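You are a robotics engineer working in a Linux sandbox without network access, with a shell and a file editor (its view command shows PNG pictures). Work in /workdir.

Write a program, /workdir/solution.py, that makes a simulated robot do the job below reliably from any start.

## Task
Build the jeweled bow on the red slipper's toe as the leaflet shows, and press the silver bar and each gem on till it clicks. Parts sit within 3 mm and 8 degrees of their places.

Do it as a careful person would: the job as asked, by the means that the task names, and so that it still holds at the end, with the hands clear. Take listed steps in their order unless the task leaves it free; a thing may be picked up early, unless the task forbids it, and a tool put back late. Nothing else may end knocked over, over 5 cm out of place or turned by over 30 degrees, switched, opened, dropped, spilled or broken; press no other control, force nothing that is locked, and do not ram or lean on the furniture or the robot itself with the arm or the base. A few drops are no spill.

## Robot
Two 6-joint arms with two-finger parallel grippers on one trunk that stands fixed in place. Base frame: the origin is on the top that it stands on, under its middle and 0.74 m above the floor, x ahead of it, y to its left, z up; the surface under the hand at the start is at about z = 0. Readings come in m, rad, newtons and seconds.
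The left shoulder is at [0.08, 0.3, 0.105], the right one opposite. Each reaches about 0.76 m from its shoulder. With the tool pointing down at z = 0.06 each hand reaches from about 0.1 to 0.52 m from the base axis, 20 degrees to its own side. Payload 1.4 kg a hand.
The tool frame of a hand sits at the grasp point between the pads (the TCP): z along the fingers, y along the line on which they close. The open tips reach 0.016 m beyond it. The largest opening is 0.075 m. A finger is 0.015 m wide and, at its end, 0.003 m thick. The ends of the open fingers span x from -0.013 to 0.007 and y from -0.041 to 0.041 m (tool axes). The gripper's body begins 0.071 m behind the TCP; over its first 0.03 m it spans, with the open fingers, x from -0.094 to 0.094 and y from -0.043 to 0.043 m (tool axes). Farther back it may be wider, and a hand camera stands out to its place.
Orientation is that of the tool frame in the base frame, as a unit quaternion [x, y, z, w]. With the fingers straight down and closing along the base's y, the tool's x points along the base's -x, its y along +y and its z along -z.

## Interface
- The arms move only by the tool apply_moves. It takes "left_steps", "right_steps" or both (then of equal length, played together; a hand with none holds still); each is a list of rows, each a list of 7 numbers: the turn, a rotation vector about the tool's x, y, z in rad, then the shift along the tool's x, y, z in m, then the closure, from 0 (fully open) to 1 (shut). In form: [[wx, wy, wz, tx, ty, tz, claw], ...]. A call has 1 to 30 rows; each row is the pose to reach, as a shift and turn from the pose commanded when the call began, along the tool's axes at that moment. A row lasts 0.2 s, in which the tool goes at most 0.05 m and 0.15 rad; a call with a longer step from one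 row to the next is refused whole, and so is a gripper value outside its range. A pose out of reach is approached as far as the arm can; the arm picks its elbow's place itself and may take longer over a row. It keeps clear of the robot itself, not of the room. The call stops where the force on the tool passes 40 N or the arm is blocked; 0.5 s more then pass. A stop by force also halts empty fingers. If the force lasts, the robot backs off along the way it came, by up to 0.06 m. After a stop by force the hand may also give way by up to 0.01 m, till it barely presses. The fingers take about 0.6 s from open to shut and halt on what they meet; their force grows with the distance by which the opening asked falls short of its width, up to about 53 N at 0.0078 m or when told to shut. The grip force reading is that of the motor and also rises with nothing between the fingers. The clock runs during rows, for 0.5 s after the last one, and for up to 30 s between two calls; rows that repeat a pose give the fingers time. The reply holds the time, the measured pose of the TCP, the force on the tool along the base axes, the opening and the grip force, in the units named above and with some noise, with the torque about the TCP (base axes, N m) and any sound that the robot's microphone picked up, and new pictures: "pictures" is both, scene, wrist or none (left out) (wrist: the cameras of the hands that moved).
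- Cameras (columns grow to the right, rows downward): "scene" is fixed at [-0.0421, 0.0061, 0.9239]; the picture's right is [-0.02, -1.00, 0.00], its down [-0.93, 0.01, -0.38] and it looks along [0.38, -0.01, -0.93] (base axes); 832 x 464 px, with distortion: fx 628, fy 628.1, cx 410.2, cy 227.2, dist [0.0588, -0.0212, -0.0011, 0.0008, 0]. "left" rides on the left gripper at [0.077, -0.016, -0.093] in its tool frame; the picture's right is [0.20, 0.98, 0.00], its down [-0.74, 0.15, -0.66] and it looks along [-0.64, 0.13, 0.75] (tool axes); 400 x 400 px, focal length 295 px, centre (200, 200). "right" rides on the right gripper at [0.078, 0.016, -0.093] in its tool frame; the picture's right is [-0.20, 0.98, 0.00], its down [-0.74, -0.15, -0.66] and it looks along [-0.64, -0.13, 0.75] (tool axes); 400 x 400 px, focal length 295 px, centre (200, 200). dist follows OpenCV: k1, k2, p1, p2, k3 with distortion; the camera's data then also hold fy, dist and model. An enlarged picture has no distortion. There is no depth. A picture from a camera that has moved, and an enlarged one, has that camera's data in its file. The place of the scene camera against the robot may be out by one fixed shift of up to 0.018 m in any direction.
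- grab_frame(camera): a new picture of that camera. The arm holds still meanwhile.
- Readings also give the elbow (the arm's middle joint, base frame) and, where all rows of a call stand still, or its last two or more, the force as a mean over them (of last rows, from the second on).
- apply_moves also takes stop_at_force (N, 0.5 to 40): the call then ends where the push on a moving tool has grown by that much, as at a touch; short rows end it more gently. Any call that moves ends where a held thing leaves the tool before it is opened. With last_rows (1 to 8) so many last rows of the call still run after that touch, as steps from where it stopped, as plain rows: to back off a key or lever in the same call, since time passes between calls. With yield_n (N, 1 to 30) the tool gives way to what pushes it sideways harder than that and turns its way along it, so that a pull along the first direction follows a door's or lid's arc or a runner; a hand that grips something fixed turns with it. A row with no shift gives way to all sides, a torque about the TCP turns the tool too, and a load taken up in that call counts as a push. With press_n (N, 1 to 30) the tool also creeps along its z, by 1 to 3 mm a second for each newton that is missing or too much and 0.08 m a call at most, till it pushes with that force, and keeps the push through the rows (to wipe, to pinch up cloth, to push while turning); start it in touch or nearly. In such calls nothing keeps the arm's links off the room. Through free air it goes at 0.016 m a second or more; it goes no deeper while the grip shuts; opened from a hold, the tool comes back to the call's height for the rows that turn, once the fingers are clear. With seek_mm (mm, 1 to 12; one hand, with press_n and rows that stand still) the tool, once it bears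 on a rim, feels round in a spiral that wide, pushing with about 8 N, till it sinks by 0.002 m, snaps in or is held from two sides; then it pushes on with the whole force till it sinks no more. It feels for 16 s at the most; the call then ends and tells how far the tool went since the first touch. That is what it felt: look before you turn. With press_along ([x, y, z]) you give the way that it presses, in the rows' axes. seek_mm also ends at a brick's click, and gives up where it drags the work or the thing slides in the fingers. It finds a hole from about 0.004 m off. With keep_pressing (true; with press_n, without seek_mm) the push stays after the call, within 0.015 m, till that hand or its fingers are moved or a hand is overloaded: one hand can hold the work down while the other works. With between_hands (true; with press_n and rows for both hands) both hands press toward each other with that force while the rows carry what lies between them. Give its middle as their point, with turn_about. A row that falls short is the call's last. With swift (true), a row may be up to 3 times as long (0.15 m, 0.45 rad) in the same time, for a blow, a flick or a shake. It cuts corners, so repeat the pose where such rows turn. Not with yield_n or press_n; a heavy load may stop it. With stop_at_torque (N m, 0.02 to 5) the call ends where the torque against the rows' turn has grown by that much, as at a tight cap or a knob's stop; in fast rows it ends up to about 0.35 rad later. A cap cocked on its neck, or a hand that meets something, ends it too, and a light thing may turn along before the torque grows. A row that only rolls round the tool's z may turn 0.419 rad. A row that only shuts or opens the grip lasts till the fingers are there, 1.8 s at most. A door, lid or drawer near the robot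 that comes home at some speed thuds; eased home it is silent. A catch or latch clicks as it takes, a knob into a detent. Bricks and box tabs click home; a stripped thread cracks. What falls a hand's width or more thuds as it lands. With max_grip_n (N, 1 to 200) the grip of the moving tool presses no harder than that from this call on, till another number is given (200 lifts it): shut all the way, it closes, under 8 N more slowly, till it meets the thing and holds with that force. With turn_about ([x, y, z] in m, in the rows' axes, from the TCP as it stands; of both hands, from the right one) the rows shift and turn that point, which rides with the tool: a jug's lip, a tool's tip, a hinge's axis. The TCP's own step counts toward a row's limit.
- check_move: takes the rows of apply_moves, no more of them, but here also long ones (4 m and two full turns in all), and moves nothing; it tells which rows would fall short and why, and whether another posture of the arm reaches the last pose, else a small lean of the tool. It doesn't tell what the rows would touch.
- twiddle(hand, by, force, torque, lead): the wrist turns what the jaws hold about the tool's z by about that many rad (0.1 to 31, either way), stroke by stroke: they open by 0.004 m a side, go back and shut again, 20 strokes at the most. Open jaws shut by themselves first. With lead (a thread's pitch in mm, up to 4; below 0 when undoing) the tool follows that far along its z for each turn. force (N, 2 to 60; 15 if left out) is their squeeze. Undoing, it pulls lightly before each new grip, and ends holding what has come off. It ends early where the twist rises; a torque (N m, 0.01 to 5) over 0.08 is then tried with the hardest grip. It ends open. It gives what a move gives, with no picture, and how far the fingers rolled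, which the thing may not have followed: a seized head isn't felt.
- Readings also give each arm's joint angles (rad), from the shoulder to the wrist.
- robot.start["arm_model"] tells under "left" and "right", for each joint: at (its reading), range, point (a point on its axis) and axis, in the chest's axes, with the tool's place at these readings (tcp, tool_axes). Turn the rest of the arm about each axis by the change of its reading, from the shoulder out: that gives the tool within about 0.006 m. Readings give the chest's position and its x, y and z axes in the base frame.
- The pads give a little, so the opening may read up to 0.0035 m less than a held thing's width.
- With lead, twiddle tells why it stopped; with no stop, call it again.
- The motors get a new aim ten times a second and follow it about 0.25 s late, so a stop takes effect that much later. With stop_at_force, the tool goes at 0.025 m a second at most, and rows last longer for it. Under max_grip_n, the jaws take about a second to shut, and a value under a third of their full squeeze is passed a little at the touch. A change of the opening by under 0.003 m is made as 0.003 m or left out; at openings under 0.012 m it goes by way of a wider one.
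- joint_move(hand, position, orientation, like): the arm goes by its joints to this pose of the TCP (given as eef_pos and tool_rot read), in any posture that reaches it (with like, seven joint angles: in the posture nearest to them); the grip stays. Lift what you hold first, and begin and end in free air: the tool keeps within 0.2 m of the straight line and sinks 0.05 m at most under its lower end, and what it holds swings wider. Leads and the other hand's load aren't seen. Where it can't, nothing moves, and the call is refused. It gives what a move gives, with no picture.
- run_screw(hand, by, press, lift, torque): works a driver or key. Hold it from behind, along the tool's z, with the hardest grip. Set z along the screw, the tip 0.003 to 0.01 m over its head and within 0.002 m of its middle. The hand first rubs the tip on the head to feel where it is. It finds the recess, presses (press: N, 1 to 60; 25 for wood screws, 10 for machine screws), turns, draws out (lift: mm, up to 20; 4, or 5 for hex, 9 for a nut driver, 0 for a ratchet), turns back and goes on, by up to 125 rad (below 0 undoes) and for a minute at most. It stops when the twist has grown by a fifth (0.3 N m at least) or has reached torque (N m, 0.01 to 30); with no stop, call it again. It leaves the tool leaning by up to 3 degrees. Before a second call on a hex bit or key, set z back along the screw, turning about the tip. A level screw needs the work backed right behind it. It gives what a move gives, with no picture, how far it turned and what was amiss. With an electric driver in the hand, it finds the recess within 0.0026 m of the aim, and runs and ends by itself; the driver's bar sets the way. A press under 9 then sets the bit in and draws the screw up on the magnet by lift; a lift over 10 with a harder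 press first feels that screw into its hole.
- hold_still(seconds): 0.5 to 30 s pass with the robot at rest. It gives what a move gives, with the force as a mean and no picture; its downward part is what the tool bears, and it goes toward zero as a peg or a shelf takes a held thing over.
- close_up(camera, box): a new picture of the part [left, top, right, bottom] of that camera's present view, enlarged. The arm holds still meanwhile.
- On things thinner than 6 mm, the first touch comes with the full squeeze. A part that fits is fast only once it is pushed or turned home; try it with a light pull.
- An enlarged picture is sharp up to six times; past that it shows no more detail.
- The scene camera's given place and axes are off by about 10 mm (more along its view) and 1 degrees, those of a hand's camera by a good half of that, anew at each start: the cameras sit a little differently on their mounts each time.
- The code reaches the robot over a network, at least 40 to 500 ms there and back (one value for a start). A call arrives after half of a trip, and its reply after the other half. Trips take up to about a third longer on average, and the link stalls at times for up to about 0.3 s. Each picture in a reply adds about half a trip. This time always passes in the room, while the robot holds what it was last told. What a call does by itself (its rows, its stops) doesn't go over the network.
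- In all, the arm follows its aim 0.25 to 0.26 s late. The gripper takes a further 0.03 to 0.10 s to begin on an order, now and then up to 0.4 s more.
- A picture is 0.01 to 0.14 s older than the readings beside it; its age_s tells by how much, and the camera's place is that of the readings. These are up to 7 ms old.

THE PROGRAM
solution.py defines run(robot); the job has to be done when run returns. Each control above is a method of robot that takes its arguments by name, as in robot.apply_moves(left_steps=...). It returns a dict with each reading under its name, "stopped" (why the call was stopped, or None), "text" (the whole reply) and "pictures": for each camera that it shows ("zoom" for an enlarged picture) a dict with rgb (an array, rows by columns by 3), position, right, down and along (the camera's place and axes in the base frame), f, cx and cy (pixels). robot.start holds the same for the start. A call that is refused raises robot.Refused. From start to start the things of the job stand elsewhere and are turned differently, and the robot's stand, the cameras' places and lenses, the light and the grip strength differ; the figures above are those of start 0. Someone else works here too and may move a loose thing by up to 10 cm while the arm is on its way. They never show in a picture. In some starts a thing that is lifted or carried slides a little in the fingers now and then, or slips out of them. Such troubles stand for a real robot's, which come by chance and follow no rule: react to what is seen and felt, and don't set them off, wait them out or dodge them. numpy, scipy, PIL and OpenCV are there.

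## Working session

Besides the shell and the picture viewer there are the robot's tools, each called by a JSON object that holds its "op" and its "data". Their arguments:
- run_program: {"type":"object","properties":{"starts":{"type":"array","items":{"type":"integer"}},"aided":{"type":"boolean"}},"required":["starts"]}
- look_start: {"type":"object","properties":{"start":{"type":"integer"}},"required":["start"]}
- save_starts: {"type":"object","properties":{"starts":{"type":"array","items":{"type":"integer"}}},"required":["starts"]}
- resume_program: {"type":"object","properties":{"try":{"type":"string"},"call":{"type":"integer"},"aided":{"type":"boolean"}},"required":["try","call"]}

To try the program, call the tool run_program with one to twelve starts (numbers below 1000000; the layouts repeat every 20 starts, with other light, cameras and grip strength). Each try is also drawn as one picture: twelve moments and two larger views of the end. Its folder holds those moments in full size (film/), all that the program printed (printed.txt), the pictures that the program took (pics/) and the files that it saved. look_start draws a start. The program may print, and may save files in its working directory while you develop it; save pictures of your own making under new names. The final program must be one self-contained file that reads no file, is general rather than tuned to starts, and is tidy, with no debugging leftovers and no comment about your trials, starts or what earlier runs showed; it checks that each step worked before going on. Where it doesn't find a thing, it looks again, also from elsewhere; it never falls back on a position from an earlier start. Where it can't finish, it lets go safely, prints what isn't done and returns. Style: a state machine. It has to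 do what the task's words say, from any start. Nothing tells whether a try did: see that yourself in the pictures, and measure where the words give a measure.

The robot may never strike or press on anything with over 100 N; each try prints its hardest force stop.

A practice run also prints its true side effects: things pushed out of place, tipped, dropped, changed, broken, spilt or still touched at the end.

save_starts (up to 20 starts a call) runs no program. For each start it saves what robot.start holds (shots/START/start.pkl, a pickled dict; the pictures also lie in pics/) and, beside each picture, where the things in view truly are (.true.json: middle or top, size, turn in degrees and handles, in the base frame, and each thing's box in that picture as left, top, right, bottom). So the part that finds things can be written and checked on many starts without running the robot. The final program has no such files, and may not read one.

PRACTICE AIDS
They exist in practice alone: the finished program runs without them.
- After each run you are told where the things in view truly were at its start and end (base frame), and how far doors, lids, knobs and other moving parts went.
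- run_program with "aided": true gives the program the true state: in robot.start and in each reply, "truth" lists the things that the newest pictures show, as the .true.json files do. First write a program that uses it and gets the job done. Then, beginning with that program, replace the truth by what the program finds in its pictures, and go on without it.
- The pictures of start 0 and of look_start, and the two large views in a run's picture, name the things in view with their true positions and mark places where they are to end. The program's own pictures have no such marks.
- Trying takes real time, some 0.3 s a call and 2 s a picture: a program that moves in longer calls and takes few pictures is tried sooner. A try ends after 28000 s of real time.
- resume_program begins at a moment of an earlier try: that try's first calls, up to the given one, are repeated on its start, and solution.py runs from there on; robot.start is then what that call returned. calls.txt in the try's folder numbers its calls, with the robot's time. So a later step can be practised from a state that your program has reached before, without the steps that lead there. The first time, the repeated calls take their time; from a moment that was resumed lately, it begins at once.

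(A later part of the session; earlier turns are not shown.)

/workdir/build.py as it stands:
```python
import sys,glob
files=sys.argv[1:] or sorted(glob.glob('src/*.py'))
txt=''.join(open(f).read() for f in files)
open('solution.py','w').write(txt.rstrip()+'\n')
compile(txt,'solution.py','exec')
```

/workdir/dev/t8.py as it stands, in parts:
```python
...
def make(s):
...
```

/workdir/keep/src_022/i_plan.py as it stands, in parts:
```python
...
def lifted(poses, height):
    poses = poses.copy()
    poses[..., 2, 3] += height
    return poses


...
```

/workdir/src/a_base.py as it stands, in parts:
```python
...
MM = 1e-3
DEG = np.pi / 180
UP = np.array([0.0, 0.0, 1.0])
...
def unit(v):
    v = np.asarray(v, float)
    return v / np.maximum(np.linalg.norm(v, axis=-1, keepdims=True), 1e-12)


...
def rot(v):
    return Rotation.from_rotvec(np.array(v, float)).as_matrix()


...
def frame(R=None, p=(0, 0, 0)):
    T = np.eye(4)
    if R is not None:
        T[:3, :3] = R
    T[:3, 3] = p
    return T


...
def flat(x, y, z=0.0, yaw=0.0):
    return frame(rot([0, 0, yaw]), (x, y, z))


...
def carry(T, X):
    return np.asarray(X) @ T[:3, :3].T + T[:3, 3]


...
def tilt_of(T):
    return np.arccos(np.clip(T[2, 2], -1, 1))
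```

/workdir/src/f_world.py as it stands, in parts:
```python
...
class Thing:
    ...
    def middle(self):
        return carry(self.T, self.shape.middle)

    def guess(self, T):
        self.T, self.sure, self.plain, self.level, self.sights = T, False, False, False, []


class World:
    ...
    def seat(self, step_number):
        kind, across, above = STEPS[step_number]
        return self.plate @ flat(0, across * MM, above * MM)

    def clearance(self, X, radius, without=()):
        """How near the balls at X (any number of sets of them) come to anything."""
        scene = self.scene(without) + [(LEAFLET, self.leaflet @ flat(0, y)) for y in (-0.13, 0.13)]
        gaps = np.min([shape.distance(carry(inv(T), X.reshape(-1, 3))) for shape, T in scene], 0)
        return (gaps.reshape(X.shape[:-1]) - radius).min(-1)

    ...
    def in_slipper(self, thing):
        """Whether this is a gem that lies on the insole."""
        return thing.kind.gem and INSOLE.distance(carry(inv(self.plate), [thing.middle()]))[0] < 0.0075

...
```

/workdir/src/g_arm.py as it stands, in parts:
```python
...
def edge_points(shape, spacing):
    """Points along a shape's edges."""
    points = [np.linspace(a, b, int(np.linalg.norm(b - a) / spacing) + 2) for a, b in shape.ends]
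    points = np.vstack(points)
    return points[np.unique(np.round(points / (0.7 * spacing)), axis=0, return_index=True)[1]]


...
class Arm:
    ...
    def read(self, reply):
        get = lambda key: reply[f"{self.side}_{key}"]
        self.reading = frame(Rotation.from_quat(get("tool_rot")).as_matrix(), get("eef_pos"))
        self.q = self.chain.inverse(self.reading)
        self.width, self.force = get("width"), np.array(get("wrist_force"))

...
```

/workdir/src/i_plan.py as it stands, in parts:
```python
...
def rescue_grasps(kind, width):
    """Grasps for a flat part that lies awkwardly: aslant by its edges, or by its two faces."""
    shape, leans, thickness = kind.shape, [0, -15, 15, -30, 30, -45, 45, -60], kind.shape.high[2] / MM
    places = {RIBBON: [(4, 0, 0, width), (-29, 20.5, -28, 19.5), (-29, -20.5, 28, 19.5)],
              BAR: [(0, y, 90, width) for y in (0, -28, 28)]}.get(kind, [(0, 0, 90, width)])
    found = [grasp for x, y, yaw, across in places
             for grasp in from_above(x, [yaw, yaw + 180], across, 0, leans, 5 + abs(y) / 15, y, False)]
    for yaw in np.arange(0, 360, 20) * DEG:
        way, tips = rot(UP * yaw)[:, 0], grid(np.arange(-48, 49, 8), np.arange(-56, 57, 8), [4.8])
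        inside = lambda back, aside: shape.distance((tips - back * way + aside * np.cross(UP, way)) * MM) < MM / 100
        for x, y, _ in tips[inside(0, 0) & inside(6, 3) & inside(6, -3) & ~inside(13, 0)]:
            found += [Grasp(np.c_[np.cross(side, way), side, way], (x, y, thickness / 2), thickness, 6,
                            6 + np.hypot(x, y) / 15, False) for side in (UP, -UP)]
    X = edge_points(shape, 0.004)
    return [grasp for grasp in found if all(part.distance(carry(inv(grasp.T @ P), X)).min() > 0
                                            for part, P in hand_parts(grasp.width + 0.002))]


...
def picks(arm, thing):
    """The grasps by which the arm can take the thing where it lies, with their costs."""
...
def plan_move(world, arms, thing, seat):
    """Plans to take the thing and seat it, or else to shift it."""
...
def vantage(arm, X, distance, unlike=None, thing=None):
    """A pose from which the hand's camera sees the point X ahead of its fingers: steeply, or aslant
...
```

```bash
cd /workdir && sed -i 's/(-29, 20.5, -28, 19.5), (-29, -20.5, 28, 19.5)/(-28, 19.3, -28, 20), (-28, -19.3, 28, 20)/' src/i_plan.py && python3 build.py && (python3 dev/t8.py 0 1 2 3 4 5 6 7 8 9 > /tmp/p1.txt & python3 dev/t8.py 10 11 12 13 14 15 16 17 18 19 > /tmp/p2.txt; wait); cat /tmp/p1.txt /tmp/p2.txt | grep -E "layout|!!|->|c([5-9]|[1-9][0-9])\.|missing" | cut -c1-170
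cat > dev/t23.py <<'E'
__name__='x'; exec(open('/workdir/dev/t8.py').read())
np.set_printoptions(precision=2,suppress=True)
def P(mid,z,yaw,shape):
    z=unit(z); R=rot(unit(np.cross(UP,z))*np.arccos(z[2]))@rot(UP*yaw*DEG); return frame(R,np.array(mid)*MM-R@shape.middle)
for s,k,mid,z,yaw in ((3,0,(-14,49,34.5),(.23,.78,.58),10),(3,0,(-15,59,30.7),(-.04,.67,.74),25),(18,2,(-26,-20,63),(.97,.06,.25),0),(14,2,(-22,-30,61),(.56,.22,.79),1),(16,0,(-1,105,21.5),(.16,.25,.95),-6)):
    w,L,R=make(s)
    for i in range(k): w.things[i].T=w.seat(i); w.things[i].seated=True
    th=w.things[k]; th.guess(P(mid,z,yaw,th.shape)); t=time.time()
    print(s,th.kind.name,'gap',w.clearance(carry(th.T,edge_points(th.shape,.004)),0,[th])*1e3,[sorted((round(c,1),round(g.width*1e3)) for c,g in picks(a,th))[:5] for a in (L,R)])
    try:
        p=plan_move(w,[L,R],th,w.seat(k)); print('   ',p.arm.side,p.cost,p.grasp.width,'tool z',(th.T@p.grasp.T)[:3,2],'rest',p.rest[:3,3]*1e3,tilt_of(p.rest)/DEG,(p.rest@p.grasp.T)[:3,2],time.time()-t)
    except Trouble as e: print('   ',e)
w,L,R=make(9)
for i in range(4): w.things[i].T=w.seat(i); w.things[i].seated=True
for th in w.things[4:6]:
  for x in (-30,-10,20,50,80):
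    out=''
    for y in (0,8,15,20):
        th.guess(flat(x*MM,y*MM,.017))
        if w.clearance(carry(lifted(th.T,.002),th.shape.points),0,[th])<0: continue
        try: p=plan_move(w,[L,R],th,w.seat(5)); out+=' y%d %s c%.0f'%(y,p.arm.side[0],p.cost)
        except Trouble as e: out+=' y%d NONE'%y
        out+=' v' if vantage(L,th.middle(),.17,None,th) else ' -'
    print(th.kind.name,x,out,w.in_slipper(th))
E
python3 dev/t23.py
```

```text
layout 0 [0.36, 0.01]
layout 1 [0.36, 0.16]
  small bow  (  75 -190 t  0) vLR | l c5.4 lean20 0.1s
  blue gem   (-128 -197 t 90) vLR | l c27.0 lean15 1.5s ->(-70 -135 t95) | l c4.1 lean40 1.4s ->(-70 -135 t10) | l c0.0 leannan 0.8s
  blue gem   (  16 -126 t 90) vLR | r c22.6 lean15 1.3s ->(-70 -235 t95) | r c2.8 lean40 1.7s ->(-70 -235 t10) | l c0.0 leannan 0.6s
layout 2 [0.36, 0.21]
  blue gem   (-127 -229 t 90) vLR | l c25.5 lean15 1.3s ->(-70 -155 t95) | l c3.0 lean40 1.7s ->(-70 -155 t10) | l c0.0 lean0 0.7s
  missing blue gem
layout 3 [0.26, 0.31]
layout 4 [0.36, 0.31]
  red gem    ( 136 -164 t180) vLR | l c27.4 lean40 0.7s ->(-30 -175 t105) | l c3.0 lean40 1.1s ->(-30 -175 t15) | l c0.0 leannan 0.2s
layout 5 [0.31, 0.21]
  missing blue gem
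layout 6 [0.31, 0.06]
  blue gem   (-128 -120 t 90) vLR | r c23.5 lean15 1.6s ->(-30 -175 t95) | r c3.1 lean40 1.6s ->(-30 -175 t15) | l c0.1 leannan 0.6s
layout 7 [0.36, 0.21]
  blue gem   (  35 -325 t 90) vLR | l c21.9 lean15 1.0s ->(-70 -155 t95) | l c3.5 lean40 1.6s ->(-70 -155 t15) | l c0.0 leannan 0.7s
layout 8 [0.26, 0.31]
  red gem    ( 147 -189 t180) vLR | l c26.4 lean40 0.6s ->(-30 -155 t105) | l c7.6 lean30 1.3s ->(-30 -155 t25) | l c0.6 leannan 0.3s
layout 9 [0.36, 0.26]
  missing blue gem
layout 10 [0.36, 0.21]
layout 11 [0.31, 0.31]
layout 12 [0.31, 0.31]
  blue gem   ( -95 -266 t 90) vLR | l c22.3 lean15 1.4s ->(-70 -215 t95) | l c2.6 lean40 1.6s ->(-70 -235 t10) | l c0.0 leannan 0.5s
layout 13 [0.36, 0.21]
  green gem  (  42 -339 t  0) vLR | l c6.2 lean30 0.5s
  blue gem   ( 151  -87 t143) vLR | r c38.8 lean37 1.7s ->(-70 -195 t140) | r c24.2 lean40 4.3s ->(-70 -195 t100) | l c3.5 lean40 2.0s ->(-70 -155 t15) | l c0.0 leannan 0
layout 14 [0.36, 0.26]
layout 15 [0.31, 0.31]
  red gem    ( 148  -59 t180) vLR | l c58.1 lean20 0.8s ->(-30 -135 t125) | l c7.6 lean30 0.8s ->(-30 -135 t25) | l c0.0 leannan 0.3s
  blue gem   ( 141  171 t180) vL- | l c25.3 lean40 1.8s ->(-70 -215 t105) | l c3.1 lean40 1.6s ->(-70 -235 t15) | l c0.0 leannan 0.7s
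layout 16 [0.26, 0.26]
layout 17 [0.36, 0.31]
  blue gem   (  13 -302 t 92) vLR | l c21.4 lean15 1.5s ->(-50 -155 t95) | l c3.1 lean40 1.4s ->(-50 -155 t15) | l c0.0 leannan 0.5s
layout 18 [0.31, 0.16]
  missing red gem
layout 19 [0.36, 0.21]
3 ribbon gap -3.9264281964368486 [[(np.float64(10.2), 20), (np.float64(10.2), 20), (np.float64(10.2), 20), (np.float64(10.9), 5), (np.float64(11.4), 20)], []]
    left 12.89038440658997 0.02 tool z [ 0.15 -0.53 -0.83] rest [-189.49 -310.5     1.  ] 0.0 [-0.48 -0.13 -0.87] 0.48463869094848633
3 ribbon gap -5.331631057541872 [[(np.float64(31.3), 34), (np.float64(42.6), 34), (np.float64(43.6), 34)], []]
    left 34.0231117182482 0.034 tool z [ 0.35 -0.52 -0.78] rest [-164.82 -354.32    1.  ] 0.0 [ 0.09 -0.33 -0.94] 0.4118525981903076
18 small bow gap -1.7358035629750357 [[(np.float64(7.4), 6), (np.float64(8.3), 6), (np.float64(8.4), 6), (np.float64(9.0), 6), (np.float64(9.3), 6)], [(np.float64(8.2), 6), (np.float64(8.4), 6), (np.float64(8.9), 6), (np.float64(9.1), 6), (np.float64(9.2), 6)]]
    left 26.660709851457362 0.006 tool z [ 0.25 -0.38 -0.89] rest [-170.55 -272.88   15.25] 46.92048285812907 [-0.18 -0.71 -0.68] 4.061295747756958
14 small bow gap -2.389264744444487 [[], []]
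    no hand can take the small bow where it lies
16 ribbon gap -0.8944982430830074 [[(np.float64(6.4), 20), (np.float64(7.4), 20), (np.float64(8.0), 20), (np.float64(9.0), 20), (np.float64(9.1), 20)], []]
    left 9.66426793256904 0.02 tool z [-0.16 -0.25 -0.95] rest [-165.5   304.49    1.  ] 0.0 [ 0.  0. -1.] 0.5604171752929688
red gem -30  y0 l c22 v y8 NONE v True
red gem -10  y0 l c3 v y8 l c15 v y15 l c18 v True
red gem 20  y0 l c7 v y8 l c31 v y15 NONE v True
red gem 50  y0 NONE v y8 NONE v True
red gem 80  y0 NONE - True
green gem -30  y0 l c29 v y8 l c37 v y15 NONE v True
green gem -10  y0 l c4 v y8 l c16 v y15 l c22 v y20 NONE v True
green gem 20  y0 l c28 v y8 l c14 v y15 NONE v True
green gem 50  y0 NONE v y8 NONE v True
green gem 80  y0 NONE - True/workdir/dev/t8.py:34: RuntimeWarning: invalid value encountered in arccos
  out+=' | %s c%.1f lean%.0f %.1fs'%(p.arm.side[0],p.cost,np.arccos(-T[2,2])/DEG,time.time()-t)
/workdir/dev/t8.py:34: RuntimeWarning: invalid value encountered in arccos
  out+=' | %s c%.1f lean%.0f %.1fs'%(p.arm.side[0],p.cost,np.arccos(-T[2,2])/DEG,time.time()-t)
```

```bash
cd /workdir && ls && wc -l src/*.py
```

```text
a.png
b.png
build.py
c.png
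d.png
dev
keep
mont.py
ov.sh
pics
runs
sheet0.png
sheet1.png
shots
solution.py
src
start0
t1.py
tab.py
tr.sh
v.png
v2.png
   108 src/a_base.py
    76 src/b_kin.py
   190 src/c_shapes.py
   254 src/d_track.py
    83 src/e_find.py
   108 src/f_world.py
   406 src/g_arm.py
   392 src/h_see.py
   266 src/i_plan.py
   434 src/j_job.py
  2317 total
```

```bash
cd /workdir && cat src/a_base.py src/b_kin.py src/c_shapes.py
```

```text
import re
from functools import lru_cache

import numpy as np
import cv2
from scipy.spatial import ConvexHull
from scipy.spatial.transform import Rotation

MM = 1e-3
DEG = np.pi / 180
UP = np.array([0.0, 0.0, 1.0])
COMPASS = np.array([(np.cos(a), np.sin(a)) for a in np.arange(0, 360, 10) * DEG])


# ---------------------------------------------------------------- rigid motions

def unit(v):
    v = np.asarray(v, float)
    return v / np.maximum(np.linalg.norm(v, axis=-1, keepdims=True), 1e-12)


def wrap(a, period=2 * np.pi):
    return (a + period / 2) % period - period / 2


def rot(v):
    return Rotation.from_rotvec(np.array(v, float)).as_matrix()


def rotvec(R):
    return Rotation.from_matrix(R).as_rotvec()


def frame(R=None, p=(0, 0, 0)):
    T = np.eye(4)
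    if R is not None:
        T[:3, :3] = R
    T[:3, 3] = p
    return T


def frames(R, p):
    T = np.tile(np.eye(4), (len(R), 1, 1))
    T[:, :3, :3], T[:, :3, 3] = R, p
    return T


def flat(x, y, z=0.0, yaw=0.0):
    return frame(rot([0, 0, yaw]), (x, y, z))


def inv(T):
    return frame(T[:3, :3].T, -T[:3, :3].T @ T[:3, 3])


def carry(T, X):
    return np.asarray(X) @ T[:3, :3].T + T[:3, 3]


def shifted(T, d):
    T = T.copy()
    T[..., :3, 3] += d
    return T


def lifted(T, height):
    return shifted(T, np.multiply.outer(height, UP))


def step(x):
    """The motion with rotation vector x[:3] and shift x[3:]."""
    return frame(rot(x[:3]), x[3:])


def unstep(T):
    return np.r_[rotvec(T[:3, :3]), T[:3, 3]]


def adjoint(T):
    """Takes a small step in the axes of T into the axes in which T is given."""
    A = np.kron(np.eye(2), T[:3, :3])
    A[3:, :3] = np.cross(T[:3, 3], T[:3, :3].T).T
    return A


def between(A, B, s):
    R = A[:3, :3] @ rot(s * rotvec(A[:3, :3].T @ B[:3, :3]))
    return frame(R, A[:3, 3] + s * (B[:3, 3] - A[:3, 3]))


def apart(A, B):
    """Distance and angle between two poses."""
    x = unstep(inv(A) @ B)
    return np.linalg.norm(x[3:]), np.linalg.norm(x[:3])


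def grid(*axes):
    """Every combination of the values on these axes, one in a row."""
    return np.stack(np.meshgrid(*axes, indexing="ij"), -1).reshape(-1, len(axes))


def yaw_of(T):
    return np.arctan2(T[1, 0], T[0, 0])


def tilt_of(T):
    return np.arccos(np.clip(T[2, 2], -1, 1))


# ---------------------------------------------------------------- kinematics

JOINTS = [0, 1, 3, 4, 5, 6]


class Chain:
    """One arm: base swivel, three pitch joints, wrist swing and wrist roll."""

    def __init__(self, start, side):
        model = start["arm_model"][side]
        chest = frame(np.array(start["chest axes"], float).T, start["chest position"])
        self.at = np.array(model["at"])[JOINTS]
        self.range = np.array(model["range"])[JOINTS]
        self.point = carry(chest, np.array(model["point"])[JOINTS])
        self.axis = unit(np.array(model["axis"])[JOINTS] @ chest[:3, :3].T)
        self.home = chest @ frame(rot(rotvec(np.array(model["tool_axes"]).T)), model["tcp"])
        p, a = self.point, self.axis
        self.base = p[0]
        along = np.linalg.lstsq(np.c_[a[4], -a[5]], p[5] - p[4], rcond=None)[0]
        wrist = p[4] + along[0] * a[4]
        self.wrist = carry(inv(self.home), wrist)
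        out = unit((wrist - self.base) * [1, 1, 0])
        plane = [np.array([(x - self.base) @ out, x[2]]) for x in (p[1], p[2], p[3], wrist)]
        self.shoulder = plane[0]
        self.links = np.linalg.norm(np.diff(plane, axis=0), axis=1)
        self.zero = self._angles(self.home[None])[0]
        probe = np.array([self.forward(self.at + d) for d in 0.01 * np.eye(6)])
        self.sign = np.sign(np.diag(self._angles(probe) - self.zero))

    def frames(self, q):
        """How each link has moved from the model's posture."""
        T, out = np.eye(4), []
        for R, p in zip(rot(self.axis * (q - self.at)[:, None]), self.point):
            T = T @ frame(R, p - R @ p)
            out.append(T)
        return out

    def forward(self, q):
        return self.frames(q)[-1] @ self.home

    def axes(self, q):
        moved = self.frames(q)
        return (np.array([T[:3, :3] @ a for T, a in zip(moved, self.axis)]),
                np.array([carry(T, p) for T, p in zip(moved, self.point)]))

    def jacobian(self, q, at):
        """Turn (rows 0 to 2) and shift of the point `at` for each joint, in base axes."""
        a, p = self.axes(q)
        return np.vstack([a.T, np.cross(a, at - p).T])

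    def _angles(self, T):
        x, z = T[:, :3, 0], T[:, :3, 2]
        wrist = T[:, :3, :3] @ self.wrist + T[:, :3, 3]
        out = unit((wrist - self.base) * [1, 1, 0])
        side = np.cross(UP, out)
        swing = np.sum(z * side, 1)
        link = unit(z - swing[:, None] * side)
        ahead = np.cross(side, link)
        roll = np.arctan2(np.sum(np.cross(ahead, x) * z, 1), np.sum(ahead * x, 1))
        upper, fore, last = self.links
        r = np.sum((wrist - last * link - self.base) * out, 1) - self.shoulder[0]
        h = wrist[:, 2] - last * link[:, 2] - self.shoulder[1]
        with np.errstate(invalid="ignore"):
            bend = np.arccos((r * r + h * h - upper ** 2 - fore ** 2) / (2 * upper * fore))
        first = np.arctan2(r, h) - np.arctan2(fore * np.sin(bend), upper + fore * np.cos(bend))
        third = np.arctan2(np.sum(link * out, 1), link[:, 2]) % (2 * np.pi)
        return np.c_[np.arctan2(out[:, 1], out[:, 0]), first, bend, third - first - bend,
                     np.arcsin(np.clip(swing, -1, 1)), roll]

    def inverse(self, T):
        """Joint angles (elbow up) for one pose or a stack of poses; nan out of reach."""
        T = np.asarray(T)
        q = self.at + self.sign * (self._angles(T.reshape(-1, 4, 4)) - self.zero)
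        return q.reshape(T.shape[:-2] + (6,))


# ---------------------------------------------------------------- shapes

# Shares of red, green and blue in each surface, with the board's grey as white.
TINTS = {
    "board": (0.333, 0.333, 0.333), "pad": (0.354, 0.333, 0.313), "wood": (0.44, 0.33, 0.23),
    "silver": (0.34, 0.328, 0.332), "paper": (0.35, 0.33, 0.32), "finger": (0.34, 0.33, 0.33),
    "red": (0.69, 0.16, 0.15), "gold": (0.556, 0.403, 0.041), "blue": (0.09, 0.29, 0.62),
    "green": (0.06, 0.68, 0.26), "other": (0.333, 0.333, 0.333),
}
PAINT = {name: i for i, name in enumerate(TINTS)}
TINT = np.array(list(TINTS.values()))


class Shape:
    """Convex pieces, each given as (corners in mm, paint) or (corners, paint, False) if its
    outline is too rough to be measured. Glossy faces mirror their background when seen aslant."""

    def __init__(self, pieces, glossy=False):
        self.glossy = glossy
        planes, ends, faces, spans, owner, self.first, self.corners = [], [], [], [], [], [], []
        for k, piece in enumerate(pieces):
            X = np.asarray(piece[0], float) * MM
            hull = ConvexHull(X)
            keep = np.unique(np.round(hull.equations * [1, 1, 1, 1e3], 3), axis=0, return_index=True)[1]
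            self.first.append(len(planes))
            self.corners.append(X[hull.vertices])
            planes.extend(hull.equations[keep])
            for i, others in enumerate(hull.neighbors if len(piece) == 2 else []):
                for c, j in enumerate(others):
                    n, m = hull.equations[i, :3], hull.equations[j, :3]
                    if j > i and n @ m < 0.9999:
                        a, b = X[np.delete(hull.simplices[i], c)]
                        cuts = np.linspace(a, b, int(np.linalg.norm(b - a) / 0.012) + 2)
                        on = np.abs(X @ hull.equations[[i, j], :3].T + hull.equations[[i, j], 3]) < 1e-6
                        away = np.linalg.norm(np.cross(X - a, unit(b - a)), axis=1)
                        for pair in zip(cuts, cuts[1:]):
                            ends.append(pair)
                            spans.append((on * away[:, None]).max(0))
                            faces.append((n, m))
                            owner.append(k)
        self.planes = np.array(planes)
        self.paint = np.array([PAINT[piece[1]] for piece in pieces])
        self.ends = np.array(ends).reshape(-1, 2, 3)
        self.faces = np.array(faces).reshape(-1, 2, 3)
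        self.spans = np.array(spans).reshape(-1, 2)
        self.owner = np.array(owner, int)
        self.points = np.vstack(self.corners)
        self.low, self.high = self.points.min(0), self.points.max(0)
        self.middle = (self.low + self.high) / 2

    def cast(self, eye, rays):
        """Where each ray first meets the shape (in ray lengths) and the paint there."""
        gap = eye @ self.planes[:, :3].T + self.planes[:, 3]
        rate = rays @ self.planes[:, :3].T
        t = -gap / np.where(np.abs(rate) < 1e-12, 1e-12, rate)
        enter = np.maximum.reduceat(np.where(rate <= -1e-12, t, 0.0), self.first, axis=1)
        leave = np.minimum.reduceat(np.where(rate > -1e-12, t, np.inf), self.first, axis=1)
        enter[enter >= leave] = np.inf
        return enter.min(1), self.paint[enter.argmin(1)]

    def distance(self, X):
        """A lower bound on how far each point is from the shape; negative inside."""
        out = np.maximum(self.low - X, X - self.high).max(1)
        near = out < 0.07
        gaps = X[near] @ self.planes[:, :3].T + self.planes[:, 3]
        out[near] = np.maximum(out[near], np.maximum.reduceat(gaps, self.first, axis=1).min(1))
        return out


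def prism(outline, low, high):
    return [(x, y, z) for x, y in outline for z in (low, high)]


def block(x0, x1, y0, y1, z0, z1):
    return prism([(x0, y0), (x1, y0), (x1, y1), (x0, y1)], z0, z1)


def ring(x, y, radius, z, sides=20):
    a = np.arange(sides) * 2 * np.pi / sides
    return [(x + radius * c, y + radius * s, z) for c, s in zip(np.cos(a), np.sin(a))]


def mirrored(points):
    return [(p[0], -p[1], *p[2:]) for p in points]


def rounded(outline, radii):
    """A convex outline with its corners rounded."""
    P, out = np.array(outline, float), []
    for before, p, after, r in zip(np.roll(P, 1, 0), P, np.roll(P, -1, 0), radii):
        u, v = unit(before - p), unit(after - p)
        centre = p + unit(u + v) * r / np.sqrt((1 - u @ v) / 2)
        a, b = (p + w * ((centre - p) @ w) - centre for w in (u, v))
        out += [centre + r * unit(a + s * (b - a)) for s in np.linspace(0, 1, 5)] if r else [p]
    return out


def bow_shape(waist, length, width, thickness, paint):
    wing = prism(rounded([(waist, 17), (width, length), (-width, length), (-waist, 17)], [0, 4, 4, 0]),
                 0, thickness)
    return Shape([(block(-waist, waist, -17, 17, 0, thickness), paint), (wing, paint), (mirrored(wing), paint)],
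                 glossy=True)


def ribbon_shape():
    halves = [prism(o, 0, 5) for o in ([(-4, 0), (-4, 17), (-44, 40), (-41, 27), (-12, 2)],
                                       [(-4, 0), (-4, 5), (-41, 27), (-52, 20), (-12, 0)])]
    pieces = [block(-4, 12, -17, 17, 0, 5)] + halves + [mirrored(h) for h in halves]
    return Shape([(p, "blue") for p in pieces], glossy=True)


def bar_shape():
    """Its sides mirror what lies under it, so they are drawn in under its upper rim."""
    rim = prism(rounded([(10, 45.7), (-10, 45.7), (-10, -45.7), (10, -45.7)], [4] * 4), 4.3, 5.3)
    pieces = [rim + block(-5, 5, -39, 39, 0, 0), block(-9.6, 9.6, -9.6, 9.6, 5.3, 8)]
    for y, r in ((19.4, 8.6), (37.2, 8.1)):
        pieces += [ring(0, s * y, r, 5.3) + ring(0, s * y, r, 8) for s in (1, -1)]
    return Shape([(p, "silver") for p in pieces])


def round_gem_shape(r, paint):
    levels = [(r - 1.3, 0), (r, 1.3), (r, 8.5), (0.82 * r, 10.9), (0.5 * r, 12.5)]
    return Shape([(sum((ring(0, 0, a, z, 12) for a, z in levels), []), paint)], glossy=True)


def square_gem_shape():
    levels = [(6.7, 0), (8, 1.3), (8, 8.5), (6.6, 10.9), (4, 12.5)]
    return Shape([(sum((block(-a, a, -a, a, z, z) for a, z in levels), []), "red")], glossy=True)


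def holder_pieces():
    """The blocks around the slipper and the rails on which the flat parts lie."""
    blocks = [block(-61.8, -32.2, 44.8, 54.4, 12, 27.9), block(45.5, 84.8, 33.7, 43.4, 12, 27.9)]
    rails = [block(x0, x1, y - 3, y + 3, 12, 20) for x0, x1, y in (
        (-85, -33, 103), (-85, -33, 147), (53, 77, 160), (53, 77, 220), (63, 87, -160), (63, 87, -220))]
    rails += [block(x - 3, x + 3, y0, y1, 12, 20) for x, y0, y1 in ((-20, 213, 227), (-80, 213, 227), (-37, 113, 137))]
    return [(b, "wood") for b in blocks + [mirrored(b) for b in blocks]] + [(r, "wood", False) for r in rails]


def board_shape():
    return Shape([(block(-119.75, 119.75, -279.75, 279.75, 11.2, 11.6), "board"),
                  (block(-119.75, 119.75, -279.75, 279.75, 0, 11.2), "wood", False),
                  (block(-104.7, 4.7, -254.7, -95.3, 14.7, 14.9), "pad"),
                  (block(-104.5, 4.5, -254.5, -95.5, 11.6, 14.7), "board", False)] + holder_pieces())


def slipper_shape():
    """In the frame of the plate's top, midway between the pins."""
    def vamp(x, half, top):
        return [(x, s * half * a, z) for s in (1, -1)
                for a, z in ((1, -50), (1, (top - 50) / 2), (0.8, top - 0.2 * (top + 50)), (0.35, top))]

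    toe = vamp(-51, 6, -35) + vamp(-43, 19, -26) + vamp(-26, 30, -16) + vamp(-6, 38, -8) + vamp(20, 41, -4)
    cuts = [block(x, x, inner, outer, -50, top) for x, inner, outer, top in (
        (20, 15, 40, -7), (35, 29.5, 38, -8), (80, 25.5, 33, -6), (125, 20, 28, 8), (160, 8, 20, 14), (176, 0, 7, 15))]
    walls = [a + b for a, b in zip(cuts, cuts[1:])]
    pins = [ring(0, y, 2.5, 0) + ring(0, y, 2.5, 20.5) + ring(0, y, 1.2, 22) for y in (11, -11)]
    return Shape([(toe, "red", False), (block(-10.8, 10.8, -18, 18, -14, -0.3), "silver")]
                 + [(p, "silver") for p in pins] + [(w, "other", False) for w in walls + [mirrored(w) for w in walls]])


def leaflet_shape():
    """In the frame of the middle of its lower edge; it leans back along x."""
    side = [(0, 2), (3, 0), (186.5, 262.5), (183.5, 264.5)]
    return Shape([([(x, y, z) for x, z in side for y in (-210, 210)], "paper")])


def finger_shape(side):
    """In the tool's axes, with its pad at y = 0 and its back toward `side`."""
    cuts = [block(a, b, side * inner, side * outer, z, z) for z, a, b, inner, outer in (
        (16, -5.6, 5.4, 0, 2.8), (2.3, -17.7, 5.5, 0, 5.2), (-11.2, -29.4, 5.5, 0.76, 7.6),
        (-45, -59.7, 7.2, 2.8, 20), (-53, -94, 9, 2.8, 25), (-64, -94, 9, 2.8, 25))]
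    pieces = [(a + b, "finger") for a, b in zip(cuts, cuts[1:])]
    return Shape(pieces[:3] + [piece + (False,) for piece in pieces[3:]])


def hand_parts(width):
    return [(FINGERS[0], flat(0, width / 2)), (FINGERS[1], flat(0, -width / 2)), (PALM, np.eye(4))]


FINGERS = finger_shape(1), finger_shape(-1)
PALM = Shape([(block(-96, 12, -45, 45, -101, -54), "finger", False)])
HOLDERS = Shape(holder_pieces())
LEAFLET = leaflet_shape()
TABLE = Shape([(block(-300, 900, -900, 1200, -30, 0), "wood", False)])
BOARD = board_shape()
SLIPPER = slipper_shape()
INSOLE = Shape([(prism([(20, -38), (20, 38), (125, 25), (170, 9), (170, -9), (125, -25)], -50, -45), "other", False)])
```

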